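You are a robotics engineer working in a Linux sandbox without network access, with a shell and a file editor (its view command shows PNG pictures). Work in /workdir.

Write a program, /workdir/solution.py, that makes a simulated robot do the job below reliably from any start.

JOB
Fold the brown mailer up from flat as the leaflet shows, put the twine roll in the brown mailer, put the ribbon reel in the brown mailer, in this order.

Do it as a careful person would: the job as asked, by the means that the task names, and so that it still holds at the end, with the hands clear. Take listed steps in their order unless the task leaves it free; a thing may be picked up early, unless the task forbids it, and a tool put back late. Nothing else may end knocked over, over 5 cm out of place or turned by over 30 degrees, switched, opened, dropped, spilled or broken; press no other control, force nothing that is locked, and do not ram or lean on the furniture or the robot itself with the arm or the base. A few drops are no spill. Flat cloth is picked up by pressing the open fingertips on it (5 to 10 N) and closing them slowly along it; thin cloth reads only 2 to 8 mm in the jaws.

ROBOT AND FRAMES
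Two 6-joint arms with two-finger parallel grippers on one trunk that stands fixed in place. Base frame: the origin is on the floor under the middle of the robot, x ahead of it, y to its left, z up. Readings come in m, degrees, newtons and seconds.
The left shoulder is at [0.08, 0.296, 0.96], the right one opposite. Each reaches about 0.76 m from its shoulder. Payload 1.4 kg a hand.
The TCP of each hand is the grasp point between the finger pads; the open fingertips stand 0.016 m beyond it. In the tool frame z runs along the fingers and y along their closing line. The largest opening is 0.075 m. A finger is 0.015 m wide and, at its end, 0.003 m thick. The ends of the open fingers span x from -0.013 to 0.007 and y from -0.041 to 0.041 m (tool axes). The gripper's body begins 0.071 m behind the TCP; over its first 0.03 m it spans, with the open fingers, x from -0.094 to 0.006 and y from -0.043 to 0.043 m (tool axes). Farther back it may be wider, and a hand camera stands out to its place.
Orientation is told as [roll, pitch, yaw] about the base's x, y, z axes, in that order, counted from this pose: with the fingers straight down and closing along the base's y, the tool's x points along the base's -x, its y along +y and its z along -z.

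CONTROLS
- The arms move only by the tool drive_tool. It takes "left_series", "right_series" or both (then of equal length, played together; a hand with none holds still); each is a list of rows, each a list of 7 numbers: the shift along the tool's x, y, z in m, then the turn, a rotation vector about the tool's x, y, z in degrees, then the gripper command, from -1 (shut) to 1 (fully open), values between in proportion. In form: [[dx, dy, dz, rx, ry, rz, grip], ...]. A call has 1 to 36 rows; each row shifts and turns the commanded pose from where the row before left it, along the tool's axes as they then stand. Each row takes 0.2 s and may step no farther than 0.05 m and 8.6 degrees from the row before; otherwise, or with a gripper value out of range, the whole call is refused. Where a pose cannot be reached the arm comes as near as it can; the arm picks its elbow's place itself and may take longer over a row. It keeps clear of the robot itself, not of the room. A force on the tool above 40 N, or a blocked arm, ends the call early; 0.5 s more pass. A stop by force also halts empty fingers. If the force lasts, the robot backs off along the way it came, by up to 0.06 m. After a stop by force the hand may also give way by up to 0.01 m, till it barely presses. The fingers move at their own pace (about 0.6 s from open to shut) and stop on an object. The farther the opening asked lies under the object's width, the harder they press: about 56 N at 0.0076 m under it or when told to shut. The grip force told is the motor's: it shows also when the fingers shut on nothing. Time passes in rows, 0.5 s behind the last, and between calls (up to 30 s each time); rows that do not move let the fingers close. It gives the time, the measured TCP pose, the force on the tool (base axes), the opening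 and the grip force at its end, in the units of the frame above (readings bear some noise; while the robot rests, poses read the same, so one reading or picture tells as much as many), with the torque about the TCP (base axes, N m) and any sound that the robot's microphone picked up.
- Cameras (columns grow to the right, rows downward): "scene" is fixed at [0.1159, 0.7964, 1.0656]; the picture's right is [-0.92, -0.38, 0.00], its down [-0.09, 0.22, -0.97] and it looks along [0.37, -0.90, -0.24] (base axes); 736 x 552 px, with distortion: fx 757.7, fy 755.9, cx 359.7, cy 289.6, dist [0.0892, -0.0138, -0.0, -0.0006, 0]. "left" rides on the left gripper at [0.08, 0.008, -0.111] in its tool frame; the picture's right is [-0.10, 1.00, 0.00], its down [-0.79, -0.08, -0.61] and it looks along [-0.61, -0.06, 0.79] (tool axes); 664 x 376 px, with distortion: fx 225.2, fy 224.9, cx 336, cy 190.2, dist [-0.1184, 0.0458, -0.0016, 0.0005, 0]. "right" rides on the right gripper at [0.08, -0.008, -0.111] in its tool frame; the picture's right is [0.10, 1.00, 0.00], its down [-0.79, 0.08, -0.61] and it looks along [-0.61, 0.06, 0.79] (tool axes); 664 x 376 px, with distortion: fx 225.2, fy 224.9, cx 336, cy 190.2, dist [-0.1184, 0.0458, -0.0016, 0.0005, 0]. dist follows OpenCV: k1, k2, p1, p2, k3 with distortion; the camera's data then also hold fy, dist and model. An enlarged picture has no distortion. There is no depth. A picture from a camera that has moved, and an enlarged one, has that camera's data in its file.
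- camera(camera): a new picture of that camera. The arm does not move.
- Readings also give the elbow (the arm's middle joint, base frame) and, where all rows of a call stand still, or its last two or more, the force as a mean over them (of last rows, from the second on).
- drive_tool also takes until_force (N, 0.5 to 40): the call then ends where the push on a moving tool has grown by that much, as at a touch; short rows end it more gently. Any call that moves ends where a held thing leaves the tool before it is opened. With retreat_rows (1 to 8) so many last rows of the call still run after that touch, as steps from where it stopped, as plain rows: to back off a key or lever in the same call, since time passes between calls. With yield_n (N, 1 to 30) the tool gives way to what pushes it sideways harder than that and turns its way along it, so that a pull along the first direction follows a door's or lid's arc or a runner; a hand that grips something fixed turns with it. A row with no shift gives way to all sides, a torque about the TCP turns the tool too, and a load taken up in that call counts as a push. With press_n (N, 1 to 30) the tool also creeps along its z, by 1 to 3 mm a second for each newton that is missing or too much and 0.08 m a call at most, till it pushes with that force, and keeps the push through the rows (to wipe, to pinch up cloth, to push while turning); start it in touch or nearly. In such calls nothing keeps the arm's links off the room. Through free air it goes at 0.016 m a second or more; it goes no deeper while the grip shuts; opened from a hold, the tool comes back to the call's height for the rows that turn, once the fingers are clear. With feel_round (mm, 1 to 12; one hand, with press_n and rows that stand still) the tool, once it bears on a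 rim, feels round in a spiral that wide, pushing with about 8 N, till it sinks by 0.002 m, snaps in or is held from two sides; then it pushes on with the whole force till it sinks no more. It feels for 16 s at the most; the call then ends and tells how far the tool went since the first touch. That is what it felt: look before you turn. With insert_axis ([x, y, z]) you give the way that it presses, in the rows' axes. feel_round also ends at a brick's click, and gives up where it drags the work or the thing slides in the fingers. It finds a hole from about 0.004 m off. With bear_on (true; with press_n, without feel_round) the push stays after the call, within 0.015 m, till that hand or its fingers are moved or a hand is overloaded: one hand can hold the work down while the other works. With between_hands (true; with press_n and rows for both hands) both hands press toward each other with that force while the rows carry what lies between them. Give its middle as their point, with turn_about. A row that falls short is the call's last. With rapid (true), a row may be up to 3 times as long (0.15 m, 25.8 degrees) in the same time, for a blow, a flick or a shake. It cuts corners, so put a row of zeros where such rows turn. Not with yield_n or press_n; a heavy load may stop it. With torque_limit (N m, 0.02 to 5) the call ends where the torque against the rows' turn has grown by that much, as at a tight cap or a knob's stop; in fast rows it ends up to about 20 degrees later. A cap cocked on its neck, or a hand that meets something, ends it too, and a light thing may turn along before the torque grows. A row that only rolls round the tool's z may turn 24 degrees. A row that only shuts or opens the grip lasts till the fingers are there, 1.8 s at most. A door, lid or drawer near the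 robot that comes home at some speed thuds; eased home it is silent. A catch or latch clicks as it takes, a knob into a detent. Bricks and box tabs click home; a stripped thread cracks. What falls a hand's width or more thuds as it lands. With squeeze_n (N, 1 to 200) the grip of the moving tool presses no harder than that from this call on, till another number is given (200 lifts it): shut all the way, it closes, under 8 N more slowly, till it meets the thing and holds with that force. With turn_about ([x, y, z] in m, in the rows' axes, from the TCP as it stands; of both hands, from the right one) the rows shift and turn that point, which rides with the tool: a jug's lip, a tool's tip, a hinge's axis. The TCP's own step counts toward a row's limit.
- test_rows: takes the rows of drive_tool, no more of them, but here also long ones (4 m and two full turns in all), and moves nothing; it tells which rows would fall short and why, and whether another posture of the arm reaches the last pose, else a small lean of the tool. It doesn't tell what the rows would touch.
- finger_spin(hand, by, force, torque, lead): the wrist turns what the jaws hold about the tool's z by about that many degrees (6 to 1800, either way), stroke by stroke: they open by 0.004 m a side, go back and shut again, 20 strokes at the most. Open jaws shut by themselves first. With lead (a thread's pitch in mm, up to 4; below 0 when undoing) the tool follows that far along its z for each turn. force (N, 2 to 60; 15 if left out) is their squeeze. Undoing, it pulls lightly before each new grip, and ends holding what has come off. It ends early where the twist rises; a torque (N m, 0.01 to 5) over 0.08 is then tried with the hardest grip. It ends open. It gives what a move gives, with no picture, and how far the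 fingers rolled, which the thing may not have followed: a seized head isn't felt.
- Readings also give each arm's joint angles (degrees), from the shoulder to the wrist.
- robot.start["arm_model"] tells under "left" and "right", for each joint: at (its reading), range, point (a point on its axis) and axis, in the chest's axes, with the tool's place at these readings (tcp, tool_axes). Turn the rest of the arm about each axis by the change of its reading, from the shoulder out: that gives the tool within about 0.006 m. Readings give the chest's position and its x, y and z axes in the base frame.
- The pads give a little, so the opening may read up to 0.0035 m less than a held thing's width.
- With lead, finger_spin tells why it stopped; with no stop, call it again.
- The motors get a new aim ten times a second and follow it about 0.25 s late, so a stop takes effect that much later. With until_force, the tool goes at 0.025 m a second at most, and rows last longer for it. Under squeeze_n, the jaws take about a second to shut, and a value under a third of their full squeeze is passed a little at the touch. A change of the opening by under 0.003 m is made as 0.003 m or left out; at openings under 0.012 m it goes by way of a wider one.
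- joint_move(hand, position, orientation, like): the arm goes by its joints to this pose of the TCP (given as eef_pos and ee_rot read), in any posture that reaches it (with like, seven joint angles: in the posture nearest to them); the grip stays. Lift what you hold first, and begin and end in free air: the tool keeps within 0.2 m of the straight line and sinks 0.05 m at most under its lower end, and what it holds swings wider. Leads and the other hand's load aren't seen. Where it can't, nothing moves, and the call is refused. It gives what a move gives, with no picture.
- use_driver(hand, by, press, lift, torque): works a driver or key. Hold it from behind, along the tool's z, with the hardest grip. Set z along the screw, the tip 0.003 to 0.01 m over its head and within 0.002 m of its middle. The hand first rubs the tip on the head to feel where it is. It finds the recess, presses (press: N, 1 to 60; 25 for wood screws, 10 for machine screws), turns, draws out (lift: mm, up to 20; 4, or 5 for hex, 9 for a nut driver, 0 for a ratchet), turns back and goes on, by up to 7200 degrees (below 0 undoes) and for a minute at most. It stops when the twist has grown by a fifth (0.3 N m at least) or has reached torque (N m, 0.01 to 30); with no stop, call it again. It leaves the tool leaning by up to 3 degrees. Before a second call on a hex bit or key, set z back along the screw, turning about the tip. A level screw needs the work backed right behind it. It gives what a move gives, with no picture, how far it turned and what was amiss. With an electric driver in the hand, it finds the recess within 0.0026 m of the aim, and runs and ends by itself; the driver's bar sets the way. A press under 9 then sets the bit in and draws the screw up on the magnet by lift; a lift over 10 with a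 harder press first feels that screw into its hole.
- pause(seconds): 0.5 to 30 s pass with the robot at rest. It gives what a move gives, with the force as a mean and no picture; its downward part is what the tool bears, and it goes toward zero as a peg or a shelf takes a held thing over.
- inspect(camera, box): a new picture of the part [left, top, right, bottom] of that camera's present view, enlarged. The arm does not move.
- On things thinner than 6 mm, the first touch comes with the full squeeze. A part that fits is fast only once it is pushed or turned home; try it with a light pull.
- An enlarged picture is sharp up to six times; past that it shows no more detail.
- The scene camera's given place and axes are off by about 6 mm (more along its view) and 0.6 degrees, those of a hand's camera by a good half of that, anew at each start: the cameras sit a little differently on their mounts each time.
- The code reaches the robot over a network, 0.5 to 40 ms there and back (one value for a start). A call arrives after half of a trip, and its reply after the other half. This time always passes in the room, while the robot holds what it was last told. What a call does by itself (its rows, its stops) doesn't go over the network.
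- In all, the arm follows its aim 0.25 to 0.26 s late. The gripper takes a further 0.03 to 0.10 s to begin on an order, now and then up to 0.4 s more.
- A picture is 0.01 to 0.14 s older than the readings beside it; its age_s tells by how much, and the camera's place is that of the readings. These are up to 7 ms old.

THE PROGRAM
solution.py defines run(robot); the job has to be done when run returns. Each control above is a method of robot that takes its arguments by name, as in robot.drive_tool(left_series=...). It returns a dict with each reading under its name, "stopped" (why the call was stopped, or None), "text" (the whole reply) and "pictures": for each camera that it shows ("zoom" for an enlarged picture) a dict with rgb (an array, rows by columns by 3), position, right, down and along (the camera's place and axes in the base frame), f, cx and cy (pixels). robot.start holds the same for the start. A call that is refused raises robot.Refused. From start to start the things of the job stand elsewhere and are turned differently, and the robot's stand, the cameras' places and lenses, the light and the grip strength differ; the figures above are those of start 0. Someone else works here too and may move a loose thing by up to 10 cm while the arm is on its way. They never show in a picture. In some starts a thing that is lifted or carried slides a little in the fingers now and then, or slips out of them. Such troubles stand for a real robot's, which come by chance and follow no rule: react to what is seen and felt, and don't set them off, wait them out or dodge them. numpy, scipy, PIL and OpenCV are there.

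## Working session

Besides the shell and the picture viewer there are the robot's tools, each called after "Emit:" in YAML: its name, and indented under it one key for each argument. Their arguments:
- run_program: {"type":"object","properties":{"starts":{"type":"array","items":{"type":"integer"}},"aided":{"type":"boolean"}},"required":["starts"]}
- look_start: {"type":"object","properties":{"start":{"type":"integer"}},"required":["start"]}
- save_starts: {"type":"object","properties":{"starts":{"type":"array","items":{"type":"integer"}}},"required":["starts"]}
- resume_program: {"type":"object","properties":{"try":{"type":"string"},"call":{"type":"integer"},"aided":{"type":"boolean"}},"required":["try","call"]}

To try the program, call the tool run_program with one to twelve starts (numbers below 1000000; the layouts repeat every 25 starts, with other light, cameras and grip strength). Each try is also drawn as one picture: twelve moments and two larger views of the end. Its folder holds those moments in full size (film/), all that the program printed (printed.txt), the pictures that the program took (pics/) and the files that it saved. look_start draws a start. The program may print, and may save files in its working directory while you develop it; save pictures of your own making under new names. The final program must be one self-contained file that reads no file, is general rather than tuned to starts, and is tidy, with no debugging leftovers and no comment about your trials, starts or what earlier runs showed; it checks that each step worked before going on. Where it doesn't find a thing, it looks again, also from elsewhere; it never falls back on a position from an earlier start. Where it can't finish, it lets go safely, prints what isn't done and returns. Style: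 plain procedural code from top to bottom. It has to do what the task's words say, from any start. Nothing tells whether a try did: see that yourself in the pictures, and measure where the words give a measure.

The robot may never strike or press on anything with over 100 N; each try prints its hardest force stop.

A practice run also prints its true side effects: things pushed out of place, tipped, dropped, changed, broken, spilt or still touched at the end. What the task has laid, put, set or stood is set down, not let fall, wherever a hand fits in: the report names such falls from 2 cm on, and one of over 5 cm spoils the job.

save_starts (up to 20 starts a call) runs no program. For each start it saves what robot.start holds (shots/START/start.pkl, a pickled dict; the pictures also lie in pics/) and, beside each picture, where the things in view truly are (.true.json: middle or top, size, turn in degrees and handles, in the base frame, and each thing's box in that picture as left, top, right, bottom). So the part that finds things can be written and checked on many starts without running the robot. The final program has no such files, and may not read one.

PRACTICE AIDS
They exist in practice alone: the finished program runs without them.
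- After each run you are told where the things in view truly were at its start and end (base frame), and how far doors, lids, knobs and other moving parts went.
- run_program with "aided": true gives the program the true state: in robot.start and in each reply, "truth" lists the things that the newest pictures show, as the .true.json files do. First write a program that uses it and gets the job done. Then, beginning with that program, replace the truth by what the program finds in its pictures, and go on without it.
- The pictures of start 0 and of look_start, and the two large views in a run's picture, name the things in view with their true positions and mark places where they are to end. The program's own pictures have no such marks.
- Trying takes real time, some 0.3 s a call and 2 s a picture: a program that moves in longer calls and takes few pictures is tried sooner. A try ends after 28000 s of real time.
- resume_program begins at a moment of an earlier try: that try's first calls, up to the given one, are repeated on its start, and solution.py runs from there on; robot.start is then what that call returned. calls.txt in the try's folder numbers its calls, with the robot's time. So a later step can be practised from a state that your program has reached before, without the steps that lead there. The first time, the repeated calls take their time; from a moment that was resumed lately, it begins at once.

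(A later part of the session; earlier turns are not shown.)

```bash
cd /workdir; ls; wc -l src/*; cat src/a_core.py
```

```text
dev
mk.sh
pics
runs
shots
solution.py
src
src_052
src_054
src_055
src_056
src_057
src_061
src_062
src_066
start0
tmp
  285 src/a_core.py
  313 src/b_vis.py
  103 src/c_cal.py
  196 src/c_find.py
  408 src/d_fold.py
  337 src/d_side.py
  257 src/e_job.py
  103 src/x_dbg.py
 2002 total
import cv2
import numpy as np
from scipy.optimize import least_squares
from scipy.spatial.transform import Rotation

TABLE = 0.74
HANDS = ('left', 'right')
SIDE = {'left': -1, 'right': 1}
OTHER = {'left': 'right', 'right': 'left'}
DOWN = np.diag([-1., 1., -1.])
JOINTS = [0, 1, 3, 4, 5, 6]
STIFFNESS = np.array([80., 80., 80., 10., 10., 10.])
S = {}


class Stuck(Exception):
    """A step did not work, however often it was tried."""


# ---------------------------------------------------------------- geometry

def A(*v):
    return np.array(v, float)


def rot(x=0., y=0., z=0.):
    return cv2.Rodrigues(np.radians(A(x, y, z)))[0]


def rotvec(R):
    return np.degrees(Rotation.from_matrix(R).as_rotvec())


def wrap(a):
    return (a + 180) % 360 - 180


def sin(a):
    return np.sin(np.radians(a))


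def cos(a):
    return np.cos(np.radians(a))


def unit(v):
    return v / (np.linalg.norm(v, axis=-1, keepdims=True) + 1e-12)


def flat_pose(x, y, yaw):
    return rot(z=yaw), A(x, y, TABLE)


def yaw_of(X):
    return np.degrees(np.arctan2(X[0][1, 0], X[0][0, 0]))


def stance(az=0., tilt=0., lean=0., flip=False):
    """Tool axes: closing along the y of a frame turned by az, fingers tilted toward that y,
    wrist leaning to the camera's side, which is that frame's -x (+x if flipped)."""
    return rot(z=az) @ rot(x=tilt) @ rot(z=180 * flip) @ rot(y=-lean) @ DOWN


# ---------------------------------------------------------------- arms

def setup(robot):
    start = robot.start
    S.clear()
    S.update(robot=robot, last=start, arm={}, cmd={}, grip={}, offset={}, mount={}, cast={}, unsure=set(HANDS),
             folds={}, at={}, pins={}, clicks=0)
    C, c = np.array(start['chest axes']).T, np.array(start['chest position'])
    for h in HANDS:
        m = start['arm_model'][h]
        S['arm'][h] = dict(at=np.array(m['at'])[JOINTS], range=np.array(m['range'])[JOINTS],
                           point=np.array(m['point'])[JOINTS] @ C.T + c,
                           axis=unit(np.array(m['axis'])[JOINTS] @ C.T), p=C @ m['tcp'] + c,
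                           R=Rotation.from_matrix(C @ np.array(m['tool_axes']).T).as_matrix())
        S['cmd'][h] = reading(h)
        S['grip'][h] = min(width(h), 75.)
        S['offset'][h], S['mount'][h] = np.zeros(6), np.zeros(6)
    S['mount']['scene'] = np.zeros(6)


def listen(reply):
    """Count the clicks of the tabs."""
    S['clicks'] += any('heard' in line and 'click' in line for line in reply['text'].split('\n'))
    return reply


def reading(h):
    turn = Rotation.from_euler('xyz', S['last'][h + '_ee_rot'], degrees=True).as_matrix()
    return np.array(S['last'][h + '_eef_pos']), turn @ DOWN


def joints(h):
    return np.array(S['last'][h + '_joint angles'])[JOINTS]


def width(h):
    return S['last'][h + '_width'] * 1000


def forward(h, q):
    """TCP place and axes, and each joint's point and axis."""
    m = S['arm'][h]
    R, t, points, axes = np.eye(3), np.zeros(3), [], []
    for a, p, d in zip(m['axis'], m['point'], np.radians(q - m['at'])):
        points.append(R @ p + t)
        axes.append(R @ a)
        Q = cv2.Rodrigues(a * d)[0]
        t, R = t + R @ (p - Q @ p), R @ Q
    return R @ m['p'] + t, R @ m['R'], np.array(points), np.array(axes)


def inverse(h, p, R):
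    """Joint angles for a pose, and the degrees left to the nearest limit."""
    m, s = S['arm'][h], SIDE[h]
    d = p - m['point'][0]
    q = A(s * np.degrees(np.arctan2(d[1], d[0])), 40, 90, 50, 90, 0)
    D = forward(h, q)[1].T @ R
    q[5] = s * np.degrees(np.arctan2(D[1, 0] - D[0, 1], D[0, 0] + D[1, 1]))
    for _ in range(40):
        P, Q, points, axes = forward(h, q)
        e = np.r_[p - P, 0.2 * cv2.Rodrigues(R @ Q.T)[0].ravel()]
        if np.linalg.norm(e) < 1e-4:
            break
        J = np.vstack([np.cross(axes, P - points).T, 0.2 * axes.T])
        step = np.degrees(J.T @ np.linalg.solve(J @ J.T + 1e-4 * np.eye(6), e))
        q += step * min(1, 25 / np.abs(step).max())
    q = wrap(q)
    off_trunk = min((p + R @ A(0.1, 0, -0.12))[0] - 0.14, points[4, 0] - 0.16)
    spare = min(np.minimum(q - m['range'][:, 0], m['range'][:, 1] - q).min(), q[2] - 30, 500 * off_trunk)
    return q, spare if np.linalg.norm(e) < 1e-3 else -99


def shifted(h, q, pose, dq):
    """The pose, reached at joint angles q, after they have changed by dq."""
    (p0, R0), (p1, R1) = forward(h, q)[:2], forward(h, q + dq)[:2]
    return pose[0] + p1 - p0, R1 @ R0.T @ pose[1]


def true_pose(h):
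    return shifted(h, joints(h), reading(h), S['offset'][h])


def command(h, p, R, push=None, at=None):
    """What to order so that the TCP truly stands at (p, R) while pushing with a force at a point."""
    q = inverse(h, p, R)[0]
    dq = -S['offset'][h]
    if push is not None:
        points, axes = forward(h, q)[2:]
        dq = dq + np.degrees(np.cross(axes, at - points) @ push / STIFFNESS)
    return shifted(h, q, (p, R), dq)


def rows_for(h, way, step, turn):
    (p, R), rows = S['cmd'][h], []
    for q, Q, opening in way:
        spin = rotvec(R.T @ Q)
        n = int(max(1, np.ceil(np.linalg.norm(q - p) / step - 1e-6), np.ceil(np.linalg.norm(spin) / turn)))
        for grip in np.linspace(S['grip'][h], S['grip'][h] if opening is None else opening, n + 1)[1:]:
            rows.append([float(x) for x in (*(R.T @ (q - p) / n), *(spin / n), grip / 37.5 - 1)])
            R = R @ rot(*(spin / n))
        p, R, S['grip'][h] = q, Q, grip
    S['cmd'][h] = p, R
    return rows


def drive(ways, step=0.03, turn=8, still=0, **options):
    """Run the hands through their waypoints (place, axes, opening in mm). False if cut short."""
    series = {h: rows_for(h, way, step, turn) for h, way in ways.items()}
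    n = max(len(rows) for rows in series.values()) + still
    for h, rows in series.items():
        rows += [[0, 0, 0, 0, 0, 0, float(S['grip'][h] / 37.5 - 1)]] * (n - len(rows))
    for i in range(0, n, 36):
        reply = S['robot'].drive_tool(**{h + '_series': rows[i:i + 36] for h, rows in series.items()}, **options)
        S['last'] = listen(reply)
        if reply['stopped'] or 'short by' in reply['text']:
            print('CUT', str(reply['stopped'])[:70], [l[55:170] for l in reply['text'].split('\n') if 'short' in l])  # DEV
            if 'blocked' in str(reply['stopped']): open('blocked.txt', 'a').write(f"{[(h, S['cmd'][h][0], len(series.get(h, ''))) for h in HANDS]}\n{reply['text']}\n\n")  # DEV
            if S.get('loud'): print(reply['text'])  # DEV
            for h in HANDS if reply['stopped'] else series:
                S['cmd'][h] = reading(h)
                S['unsure'].add(h)
            for h in [h for h in S['pins'] if reply['stopped'] and h not in series]:
                pin(h, *S['pins'].pop(h))
            return False
    return True


def partway(start, end, share):
    (p0, R0), (p1, R1, opening) = start[:2], end
    return p0 + share * (p1 - p0), R0 @ rot(*share * rotvec(R0.T @ R1)), opening


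def bear_down(h, goal):
    """Go to a waypoint far beyond what the hand touches. In one call the robot would take itself for blocked."""
    return (go(h, partway(S['cmd'][h], goal, 1 / 3), step=0.015) and go(h, partway(S['cmd'][h], goal, 1 / 2), step=0.015)
            and go(h, goal, step=0.015, still=1))


def pin(h, pressed, touching, *way_off):
    """Bear down on the mailer until unpin. A stop lets go of it; then the hand bears down anew."""
    for share in (1, 0.8, 0.6):
        if bear_down(h, partway(touching, pressed, share)):
            break
        go(h, touching, step=0.012)
    S['pins'][h] = pressed, touching, *way_off


def unpin(h):
    way = S['pins'].pop(h)
    go(h, *way[1:-1], step=0.012, still=1)
    go(h, way[-1], step=0.02)
    rep('unpin')  # DEV
    retire(h)


def go(h, *way, **options):
    return drive({h: way}, **options)


def set_grip(h, opening, **options):
    return go(h, (*S['cmd'][h], opening), **options)


def jump(h, p, R):
    """A move by the joints, which also makes the commanded pose known again."""
    angles = Rotation.from_matrix(R @ DOWN).as_euler('xyz', degrees=True)
    try:
        S['last'] = listen(S['robot'].joint_move(hand=h, position=[float(x) for x in p],
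                                                 orientation=[float(x) for x in angles]))
    except S['robot'].Refused:
        print('REFUSED jump', h, p)  # DEV
        return False
    if S['last']['stopped']: print('JUMP CUT', S['last']['stopped'])  # DEV
    S['cmd'][h] = np.array(p), R
    S['unsure'].discard(h)
    return True


def swing(h, p, R, opening=None):
    """Waypoints through free air on which the joints turn evenly."""
    p0, R0 = S['cmd'][h]
    q0, q1 = inverse(h, p0, R0)[0], inverse(h, p, R)[0]
    n = int(max(np.abs(q1 - q0).max() / 6, np.linalg.norm(p - p0) / 0.035)) + 1
    way = [(p0 + (p - p0) * k / n, forward(h, q0 + (q1 - q0) * k / n)[1], opening) for k in range(1, n)]
    return way + [(p, R, opening)]


def home(h):
    return A(0.33, -0.33 * SIDE[h], 0.97), DOWN


def approach(h, waypoint, height=0.88):
    """Through free air to a waypoint, keeping the TCP above a height until right over it."""
    p, R, opening = waypoint
    p0, R0 = S['cmd'][h]
    over = A(*p[:2], max(height, p[2]))
    if np.linalg.norm((p - p0)[:2]) > 0.03 or np.linalg.norm(rotvec(R0.T @ R)) > 20 or h in S['unsure']:
        if p0[2] < height - 0.002:
            go(h, (A(*p0[:2], height), R0, None), step=0.045)
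        go(h, *swing(h, over, R, opening), step=0.04)
        if h in S['unsure']:
            jump(h, over, R)
    return go(h, waypoint, step=0.04)


def let_go():
    for h in HANDS:
        if h not in S['pins']:
            retire(h)
    for h in list(S['pins']):
        unpin(h)


def retire(h):
    p, R = S['cmd'][h]
    if np.linalg.norm(p - home(h)[0]) < 0.001 and h not in S['unsure']:
        return
    if p[2] < 0.85:
        go(h, (A(p[0], p[1], 0.86), R, None), step=0.045)
    go(h, *swing(h, *home(h), 0), step=0.045)
    if h in S['unsure']:
        jump(h, *home(h))
```

```bash
cd /workdir; cat src/b_vis.py src/c_cal.py
```

```text
# ---------------------------------------------------------------- the blank

THICK = 0.003


def make_blank():
    """Panels in mm: u along the box, v toward the lid. Each has its parent, hinge and outline."""
    ear = [(85, 54.4), (127.6, 54.6), (131.3, 58.5), (131.3, 86.5), (106.6, 100.5), (85, 102.2)]
    wing = [(77, 107), (83.9, 108.2), (91.4, 111.7), (99.5, 118.5), (107.6, 128.1), (120.1, 148.7),
            (120, 180.8), (77, 196.6)]
    outer = [(88.2, -51.5), (94, -52.7), (141.3, -52.7), (141.3, 52.7), (94, 52.7), (88.2, 51.5)]
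    top = [(141.3, -48.8), (148.2, -48.4), (148.2, 48.4), (141.3, 48.8)]
    inner = [(148.2, -48.4), (197.8, -45.6), (197.8, -10), (200.6, -8), (200.6, 8), (197.8, 10),
             (197.8, 45.6), (148.2, 48.4)]

    def both(half):
        return half + [(-u, v) for u, v in half[::-1] if u]

    parts = {
        'base': (None, (0, 0), (1, 0), both([(88.2, -51.5), (88.2, 51.5)])),
        'front': ('base', (0, -51.5), (-1, 0),
                  both([(0, -93.2), (5.5, -94.6), (9.6, -98.6), (10.9, -104), (85, -104), (85, -51.5)])),
        'back': ('base', (0, 51.5), (1, 0), both([(84.8, 51.5), (84.8, 104.5)])),
        'lid': ('back', (0, 104.5), (1, 0), both([(77, 104.5), (77, 204.5)])),
        'tuck': ('lid', (0, 204.5), (1, 0),
                 both([(72, 204.5), (72, 228), (70.6, 236.1), (65.8, 243.4), (58.6, 248), (50.6, 249.7)]))}
    for h, s in SIDE.items():
        for name, parent, hinge, shape in (
                ('front ear', 'front', 85, [(u, -v) for u, v in ear]), ('back ear', 'back', 85, ear),
                ('wing', 'lid', 77, wing), ('outer', 'base', 88.2, outer),
                ('top', h + ' outer', 141.3, top), ('inner', h + ' top', 148.2, inner)):
            parts[h + ' ' + name] = parent, (s * hinge, 0), (0, -s), [(s * u, v) for u, v in shape]
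    blank = {}
    for name, (parent, point, axis, shape) in parts.items():
        shape = np.array(shape, float)
        if cv2.contourArea(shape.astype(np.float32), True) < 0:
            shape = shape[::-1]
        loops = [shape]
        if name == 'base':
            loops += [A([-1, 1], [1, 1], [1, -1], [-1, -1]) * [2.35, 10.85] + [u, 0] for u in (-81.2, 81.2)]
        loops = [np.c_[loop / 1000, np.full(len(loop), THICK / 2)] for loop in loops]
        points, tangents = [], []
        for loop in loops:
            for a, b in zip(loop, np.roll(loop, -1, 0)):
                n = max(1, round(np.linalg.norm(b - a) / 0.004))
                points += [a + (b - a) * (i + 0.5) / n for i in range(n)]
                tangents += [unit(b - a)] * n
        blank[name] = dict(parent=parent, point=A(*point, THICK * 500) / 1000, axis=A(*axis, 0), loops=loops,
                           points=np.array(points), tangents=np.array(tangents),
                           chain=blank[parent]['chain'] + [name] if parent else [])
    return blank


BLANK = make_blank()


def panels(X, folds):
    """The pose of every panel, from the base's pose and the folds in degrees."""
    T = {'base': X}
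    for name, p in BLANK.items():
        if p['parent']:
            R, t = T[p['parent']]
            Q = rot(*(p['axis'] * folds.get(name, 0.)))
            T[name] = R @ Q, t + R @ (p['point'] - Q @ p['point'])
    return T


# ---------------------------------------------------------------- pictures

def camera_pose(pic):
    return np.stack([pic['right'], pic['down'], pic['along']], 1), np.array(pic['position'])


def corrected(pic, offset, mount):
    """Where the camera of a picture stood, given the arm's joint offsets and the mount's error."""
    R, t = pic['told']
    if pic['camera'] in HANDS:
        q, (p, Q), _ = pic['arms'][pic['camera']]
        p1, Q1 = shifted(pic['camera'], q, (p, Q), offset)
        R, t = Q1 @ Q.T @ R, p1 + Q1 @ Q.T @ (t - p)
    return R @ rot(*mount[3:]), t + R @ mount[:3] / 1000


def place_camera(pic):
    R, pic['position'] = corrected(pic, S['offset'].get(pic['camera']), S['mount'][pic['camera']])
    pic['right'], pic['down'], pic['along'] = R.T
    return pic


def project(pic, P):
    P = np.atleast_2d(P) - pic['position']
    z = P @ pic['along']
    x, y = P @ pic['right'] / z, P @ pic['down'] / z
    k1, k2, p1, p2 = pic.get('dist', np.zeros(5))[:4]
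    r2 = x * x + y * y
    g = 1 + k1 * r2 + k2 * r2 * r2
    x, y = x * g + 2 * p1 * x * y + p2 * (r2 + 2 * x * x), y * g + p1 * (r2 + 2 * y * y) + 2 * p2 * x * y
    return np.stack([pic['f'] * x + pic['cx'], pic.get('fy', pic['f']) * y + pic['cy']], 1)


def in_view(pic, P, margin=0):
    d = np.atleast_2d(P) - pic['position']
    z, q, size = d @ pic['along'], project(pic, P), A(*pic['rgb'].shape[1::-1])
    return ((z > 0.02) & (np.linalg.norm(d, axis=1) < 2.4 * z)
            & np.all((q > margin) & (q < size - 1 - margin), 1))


def sample(image, q):
    q = np.clip(q, -1e4, 1e4).astype(np.float32)
    grid = q.reshape(q.shape[0], -1, 2)
    return cv2.remap(image, grid[..., 0], grid[..., 1], cv2.INTER_LINEAR,
                     borderMode=cv2.BORDER_REPLICATE).reshape(q.shape[:-1])


def pixels(pic, P):
    """Fixed-point pixels for drawing; what lies beside or behind the camera goes far out of the picture."""
    d = P - pic['position']
    z = d @ pic['along']
    ahead = np.linalg.norm(d - z[:, None] * pic['along'], axis=1) / 2.3 + 1e-3
    return np.round(project(pic, P + np.maximum(ahead - z, 0)[:, None] * pic['along']) * 8).astype(np.int32)


def hand_parts(opening):
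    """The hand as convex lumps, in the tool's axes."""
    def block(xs, ys, zs):
        return [(x, y, z) for x in xs for y in ys for z in zs]

    parts = [block((-96, 8), (-48, 48), (-60, -84)), block((-78, -10), (-34, 34), (-84, -200)),
             block((-20, 90), (-6, 6), (-112, -128))]
    for s in (-1, 1):
        levels = [block(xs, (s * opening / 2, s * (opening / 2 + thick)), (z,)) for xs, thick, z in (
            ((-10, 1), 3, 16), ((-33, 4), 14, -15), ((-50, 5), 20, -26), ((-92, 7), 30, -41), ((-92, 7), 30, -60))]
        parts += [a + b for a, b in zip(levels, levels[1:])]
    return [np.array(part, float) / 1000 for part in parts]


def robot_mask(pic):
    """Where the robot may hide the table."""
    mask = np.zeros(pic['rgb'].shape[:2], np.uint8)
    cube = A(*[(x, y, z) for x in (-1, 1) for y in (-1, 1) for z in (-1, 1)])
    for h, (q, pose, opening) in pic['arms'].items():
        p, R = shifted(h, q, pose, S['offset'][h])
        parts = [part @ R.T + p for part in hand_parts(opening)]
        if h == pic['camera']:
            parts = parts[:2] + parts[3:]
        else:
            points = forward(h, q + S['offset'][h])[2]
            parts += [np.r_[a + 0.032 * cube, b + 0.032 * cube] for a, b in zip(points[1:], points[2:])]
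            parts.append((A(0.09, 0, -0.12) + 0.018 * cube) @ R.T + p)
        for part in parts:
            if ((part - pic['position']) @ pic['along']).max() > 0.01:
                cv2.fillConvexPoly(mask, cv2.convexHull(pixels(pic, part)), 1, shift=3)
    spare = int(min(pic['f'] * (0.03 if pic['camera'] in HANDS else 0.006), 30))
    return cv2.dilate(mask, np.ones((2 * spare + 1,) * 2)).astype(np.float32)


def read_colours(pic):
    image = cv2.GaussianBlur(pic['rgb'].astype(np.float32), (0, 0), 0.8)
    L, cast = np.log(image + 3), np.float32(S['cast'].get(pic['camera'], (0, 0)))
    pic['red'], pic['yellow'] = L[..., 0] - L[..., 1] - cast[0], L[..., 1] - L[..., 2] - cast[1]
    pic['light'] = image.mean(2)
    pic['warm'] = pic['red'] + pic['yellow']
    pic['card'] = np.clip((pic['warm'] + 0.02) / 0.38, 0, 1) * np.clip((0.45 - pic['red']) / 0.18, 0, 1)


def develop(pic, camera):
    pic = {k: np.array(v) if isinstance(v, list) else v for k, v in pic.items()}
    pic.update(camera=camera, told=camera_pose(pic), arms={h: (joints(h), reading(h), width(h)) for h in HANDS})
    place_camera(pic)
    read_colours(pic)
    pic['robot'] = robot_mask(pic)
    return pic


def wait(seconds):
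    S['last'] = listen(S['robot'].pause(seconds=seconds))


def look(camera):
    """A picture, taken once the camera's arm has come to rest."""
    for _ in range(4 if camera in HANDS else 0):
        before = reading(camera)[0]
        wait(0.5)
        if np.linalg.norm(reading(camera)[0] - before) < 0.0005:
            break
    reply = listen(S['robot'].camera(camera=camera))
    S['truth'] = reply.get('truth')  # DEV
    return develop(reply['pictures'][camera], camera)


# ---------------------------------------------------------------- fitting the mailer to pictures

def silhouette(pic, T):
    mask = np.zeros(pic['rgb'].shape[:2], np.uint8)
    for name, (R, t) in T.items():
        loops = [(a[:, None] + (np.roll(a, -1, 0) - a)[:, None] * np.arange(4)[:, None] / 4).reshape(-1, 3)
                 for a in BLANK[name]['loops']]
        for face in (-THICK / 2, THICK / 2):
            cv2.fillPoly(mask, [pixels(pic, (a + A(0, 0, face)) @ R.T + t) for a in loops], 1, shift=3)
    return mask.astype(np.float32)


def find_edges(pic, T, reach):
    """Points of the model's outline, with the card's edge found near each, its normal and its panel."""
    P = np.vstack([BLANK[n]['points'] @ R.T + t for n, (R, t) in T.items()])
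    along = np.vstack([BLANK[n]['tangents'] @ R.T for n, (R, t) in T.items()])
    face = np.vstack([np.tile(R[:, 2], (len(BLANK[n]['points']), 1)) for n, (R, t) in T.items()])
    names = np.concatenate([[n] * len(BLANK[n]['points']) for n in T])
    outward = unit(np.cross(along, P - pic['position']))
    outward *= np.sign(np.sum(outward * np.cross(along, face), 1))[:, None]
    P = P + face * np.sign(np.sum(outward * face, 1))[:, None] * THICK / 2
    ok = in_view(pic, P, 4)
    q = np.where(ok[:, None], project(pic, P), 0)
    t = unit(project(pic, P + 1e-4 * along) - q)
    n = project(pic, P + 1e-4 * outward) - q
    n = unit(n - t * np.sum(n * t, 1)[:, None])
    mask = silhouette(pic, T)
    ok &= (sample(mask, q + 2.5 * n) < 0.3) & (sample(mask, q + 4 * n) < 0.3) & (sample(mask, q - 2 * n) > 0.5)
    P, q, n, t, names = P[ok], q[ok], n[ok], t[ok], names[ok]
    if not len(P):
        return P, q, n, names, names
    due = names[sample(pic['robot'], q) < 0.5]
    k = 8
    s = np.arange(-reach - k / 2, reach + k / 2 + 0.1, 0.5)
    line = q[:, None] + s[:, None] * n[:, None]
    profile = sum(sample(pic['card'], line + j * t[:, None]) for j in (-1.5, 0, 1.5)) / 3
    total, i = np.cumsum(np.c_[np.zeros(len(P)), profile], 1), np.arange(k, len(s) - k)
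    drop = ((total[:, i] - total[:, i - k]) - (total[:, i + k + 1] - total[:, i + 1])) / k
    drop[:, :] *= sample(pic['robot'], line[:, i]) < 0.5
    best = i[np.argmax(drop * (1 - 0.3 * (s[i] / reach) ** 2), 1)]
    window = profile[np.arange(len(P))[:, None], best[:, None] + np.arange(-k, k + 1)]
    high, low = window[:, :3].mean(1), window[:, -3:].mean(1)
    part = np.clip((window - low[:, None]) / np.maximum(high - low, 0.05)[:, None], 0, 1)
    edge = q + (s[best] + 0.5 * (part.sum(1) - k - 0.5))[:, None] * n
    ok = (drop[np.arange(len(P)), best - k] > 0.35) & (high > 0.55)
    ok &= np.all((edge > 4) & (edge < A(*mask.shape[::-1]) - 5), 1)
    return P[ok], edge[ok], n[ok], names[ok], due


def fit(pics, X, folds, loose, spread, reaches=(24, 24, 16, 10, 6, 4, 3, 3)):
    """Fit the pose and the loose folds ({name: degrees of doubt}) to the card's outline.
    spread is the doubt about the pose: three shifts in mm and three turns in degrees."""
    folds, names = dict(folds), list(loose)
    prior = np.r_[A(*spread[:3]) / 1000, np.radians([*spread[3:], *loose.values()])] ** -2.
    moved = np.zeros(len(prior))
    for reach in reaches:
        T, rows, gaps, found, due = panels(X, folds), [], [], [], []
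        for pic in pics:
            scale = max(1, pic['f'] / 400)
            P, edge, n, panel, wanted = find_edges(pic, T, int(np.ceil(reach * scale ** (1 if reach > 4 else 0.5))))
            q = project(pic, P)
            G = np.stack([np.sum((project(pic, P + 1e-5 * d) - q) * n, 1) / 1e-5 for d in np.eye(3)], 1)
            J = np.c_[G, np.cross(P - X[1], G), np.zeros((len(P), len(names)))]
            for j, name in enumerate(names):
                R, t = T[name]
                arm = np.cross(R @ BLANK[name]['axis'], P - R @ BLANK[name]['point'] - t)
                J[:, 6 + j] = np.sum(arm * G, 1) * np.isin(panel, [c for c in BLANK if name in BLANK[c]['chain']])
            rows.append(J / scale)
            gaps.append(np.sum((edge - q) * n, 1) / scale)
            found.append(panel)
            due.append(wanted)
        J, gap, noise, d = np.vstack(rows), np.concatenate(gaps), max(0.6, reach / 6), np.zeros(len(prior))
        for k in range(8):
            w = (1 + ((gap - J @ d) / (noise * (3 if k < 2 else 1))) ** 2) ** (-1. if k < 5 else -2.) / (3 * noise) ** 2
            H = J.T @ (J * w[:, None]) + np.diag(prior)
            d = np.linalg.solve(H, J.T @ (w * gap) - moved * prior)
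        moved += d
        X = rot(*np.degrees(d[3:6])) @ X[0], X[1] + d[:3]
        for j, name in enumerate(names):
            folds[name] = folds.get(name, 0.) + np.degrees(d[6 + j])
    found, due, cov = np.concatenate(found)[np.abs(gap - J @ d) < 1.5], np.concatenate(due), np.linalg.inv(H)
    return dict(X=X, folds=folds, cov=cov, hits=len(found), share=len(found) / max(len(due), 1),
                doubt={name: np.degrees(cov[6 + j, 6 + j] ** 0.5) for j, name in enumerate(names)},
                found={name: int(np.sum(found == name)) for name in BLANK},
                due={name: int(np.sum(due == name)) for name in BLANK})


CELL = 0.004
GRID = np.stack(np.meshgrid(np.arange(0.1, 0.9, CELL), np.arange(-0.6, 0.7, CELL), indexing='ij'), 2)


def from_above(pic, layer, height):
    """A layer of the picture as it lies on a level plane, and which cells are in plain view."""
    P = np.c_[GRID.reshape(-1, 2), np.full(GRID[..., 0].size, TABLE + height)]
    q = project(pic, P).reshape(GRID.shape)
    return sample(layer, q), in_view(pic, P, 2).reshape(GRID.shape[:2]) & (sample(pic['robot'], q) < 0.5)


def search_flat(pic, yaws):
    """Likely poses of the flat blank anywhere on the table, the best first."""
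    card, seen = from_above(pic, 2 * pic['card'] - 1, THICK)
    card, found = np.pad(np.where(seen, card, 0).astype(np.float32), 70), []
    for yaw in yaws:
        shape = np.zeros((141, 141), np.uint8)
        for p in BLANK.values():
            corners = (p['loops'][0] @ rot(z=yaw).T)[:, 1::-1] / CELL + 70
            cv2.fillPoly(shape, [np.round(corners * 8).astype(np.int32)], 1, shift=3)
        pattern = 2 * shape.astype(np.float32) - cv2.dilate(shape, np.ones((11, 11)))
        score = cv2.matchTemplate(card, pattern, cv2.TM_CCORR)
        peak = np.unravel_index(np.argmax(score), score.shape)
        found.append((score[peak], yaw, peak))
    found.sort(reverse=True)
    return [flat_pose(*GRID[peak], yaw) for i, (_, yaw, peak) in enumerate(found)
            if all(abs(wrap(yaw - better[1])) > 6 for better in found[:i])][:4]


def learn_cast(pic, T):
    """The camera's colour cast, from the known colour of the card."""
    card = (cv2.erode(silhouette(pic, T), np.ones((9, 9))) > 0) & (pic['robot'] < 0.5)
    if pic['camera'] not in S['cast'] and card.sum() > 2000:
        S['cast'][pic['camera']] = np.median(pic['red'][card]) - 0.16, np.median(pic['yellow'][card]) - 0.27


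# ---------------------------------------------------------------- calibration on the flat blank

VIEWS = ((0, 0, 0), (0, -22, 12), (0, 20, 25), (0, 48, 0), (30, 40, 10), (50, 15, 0), (90, -10, 0), (90, -25, 20),
         (80, 0, 25), (45, -10, 20), (0, -5, 28), (-35, 15, 10))
FREE = (20, 20, 20, 5, 5, 5)


def view_pose(h, target, R, distance=0.26):
    """A pose with these axes from which the hand's camera sees the target, fingers well above the table."""
    sight = R @ A(-0.35, 0, 0.94)
    p = target - distance * sight - R @ A(0.08, 0, -0.111)
    lowest = min((part @ R.T + p)[:, 2].min() for part in hand_parts(0))
    return p + sight / sight[2] * max(0, TABLE + 0.085 - lowest), R


def sight_flat(pic, near=None):
    """The flat blank's pose as this picture alone tells it."""
    yaws = range(0, 360, 4) if near is None else yaw_of(near) + np.arange(-12, 13, 4)
    for X in search_flat(pic, yaws) + ([] if near is None else [near]):
        F = fit([pic], X, {}, {}, FREE)
        if F['hits'] > 90 and F['share'] > 0.75:
            learn_cast(pic, panels(F['X'], {}))
            return F
    return None


def find_flat():
    """The flat blank's pose to within a few centimetres."""
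    for h in (None, 'right', 'left'):
        if h:
            approach(h, (*view_pose(h, A(0.48, 0, TABLE), stance(0, 0, 15), 0.33), 0))
        F = sight_flat(look(h or 'scene'))
        if h:
            retire(h)
        if F:
            return flat_pose(*F['X'][1][:2], yaw_of(F['X']))
    return None


def solve_errors(views, X):
    """Joint offsets, camera mounts and the blank's pose that best explain all views of it."""
    weights = [np.linalg.inv(np.linalg.cholesky(F['cov'] + play(pic, F))) for pic, F in views]

    def unpack(x):
        return (dict(left=x[0:6], right=x[6:12]), dict(left=x[12:18], right=x[18:24], scene=x[24:30]),
                flat_pose(X[1][0] + x[30] / 1000, X[1][1] + x[31] / 1000, yaw_of(X) + x[32]))

    def misfit(x):
        offset, mount, (R, t) = unpack(x)
        out = []
        for (pic, F), weight in zip(views, weights):
            Rc, tc = corrected(pic, offset.get(pic['camera']), mount[pic['camera']])
            Rp, tp = camera_pose(pic)
            Q = Rp @ Rc.T
            out.append(weight @ np.r_[tp + Q @ (t - tc) - F['X'][1], np.radians(rotvec(Q @ R @ F['X'][0].T))])
        prior = np.r_[[0.7, 0.7, 1.5, 2.5, 2.5, 2.5] * 2, [3.5, 3.5, 5, 0.4, 0.4, 0.4] * 2, 6, 6, 10, 0.7, 0.7, 0.7,
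                      50, 50, 10]
        return np.r_[np.concatenate(out), x / prior]

    solution = least_squares(misfit, np.zeros(33), loss='soft_l1', f_scale=2.5)
    S['offset'], S['mount'], S['X'] = unpack(solution.x)
    return np.sqrt(np.mean(solution.fun[:-33].reshape(-1, 6) ** 2, 1))


def play(pic, F):
    """How much a camera's place wavers from view to view, as a doubt about what it sees."""
    d = F['X'][1] - pic['position']
    lever = np.eye(6)
    lever[:3, 3:] = np.cross(np.eye(3), d).T
    return lever @ np.diag(np.r_[[0.0008] * 3, np.radians([0.12] * 3)] ** 2) @ lever.T


def calibrate():
    """Learn the errors of arms and cameras from many views of the flat blank. False if it moved meanwhile."""
    X = find_flat()
    if X is None:
        return False
    first = look('scene')
    views = [(first, sight_flat(first, X))]
    target = np.clip(X[1] + X[0] @ A(0, 0.05, 0), [0.42, -0.08, 0], [0.5, 0.08, 1])
    for h in HANDS:
        s = SIDE[h]
        for az, tilt, lean in VIEWS:
            poses = [view_pose(h, target - k * A(0.02, 0.02 * s, 0), stance(s * az, s * tilt, lean)) for k in range(5)]
            poses = [pose for pose in poses if inverse(h, *pose)[1] > 8]
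            if poses and go(h, *swing(h, *poses[0], 0), step=0.045):
                pic = look(h)
                views.append((pic, sight_flat(pic, X)))
        retire(h)
    last = look('scene')
    views.append((last, sight_flat(last, X)))
    if views[0][1] and views[-1][1]:
        before, after = (project(last, BLANK['base']['points'] @ F['X'][0].T + F['X'][1]) for _, F in (views[0], views[-1]))
        if np.linalg.norm(after - before, axis=1).mean() > 2.5:
            return False
    views = [view for view in views if view[1]]
    if len(views) < 10:
        return False
    misfit = solve_errors(views, X)
    print('misfit', np.round(np.sort(misfit)[-4:], 1), len(views))  # DEV
    return all(sum(pic['camera'] == h and m < 3 for (pic, F), m in zip(views, misfit)) >= 5 for h in HANDS)
```

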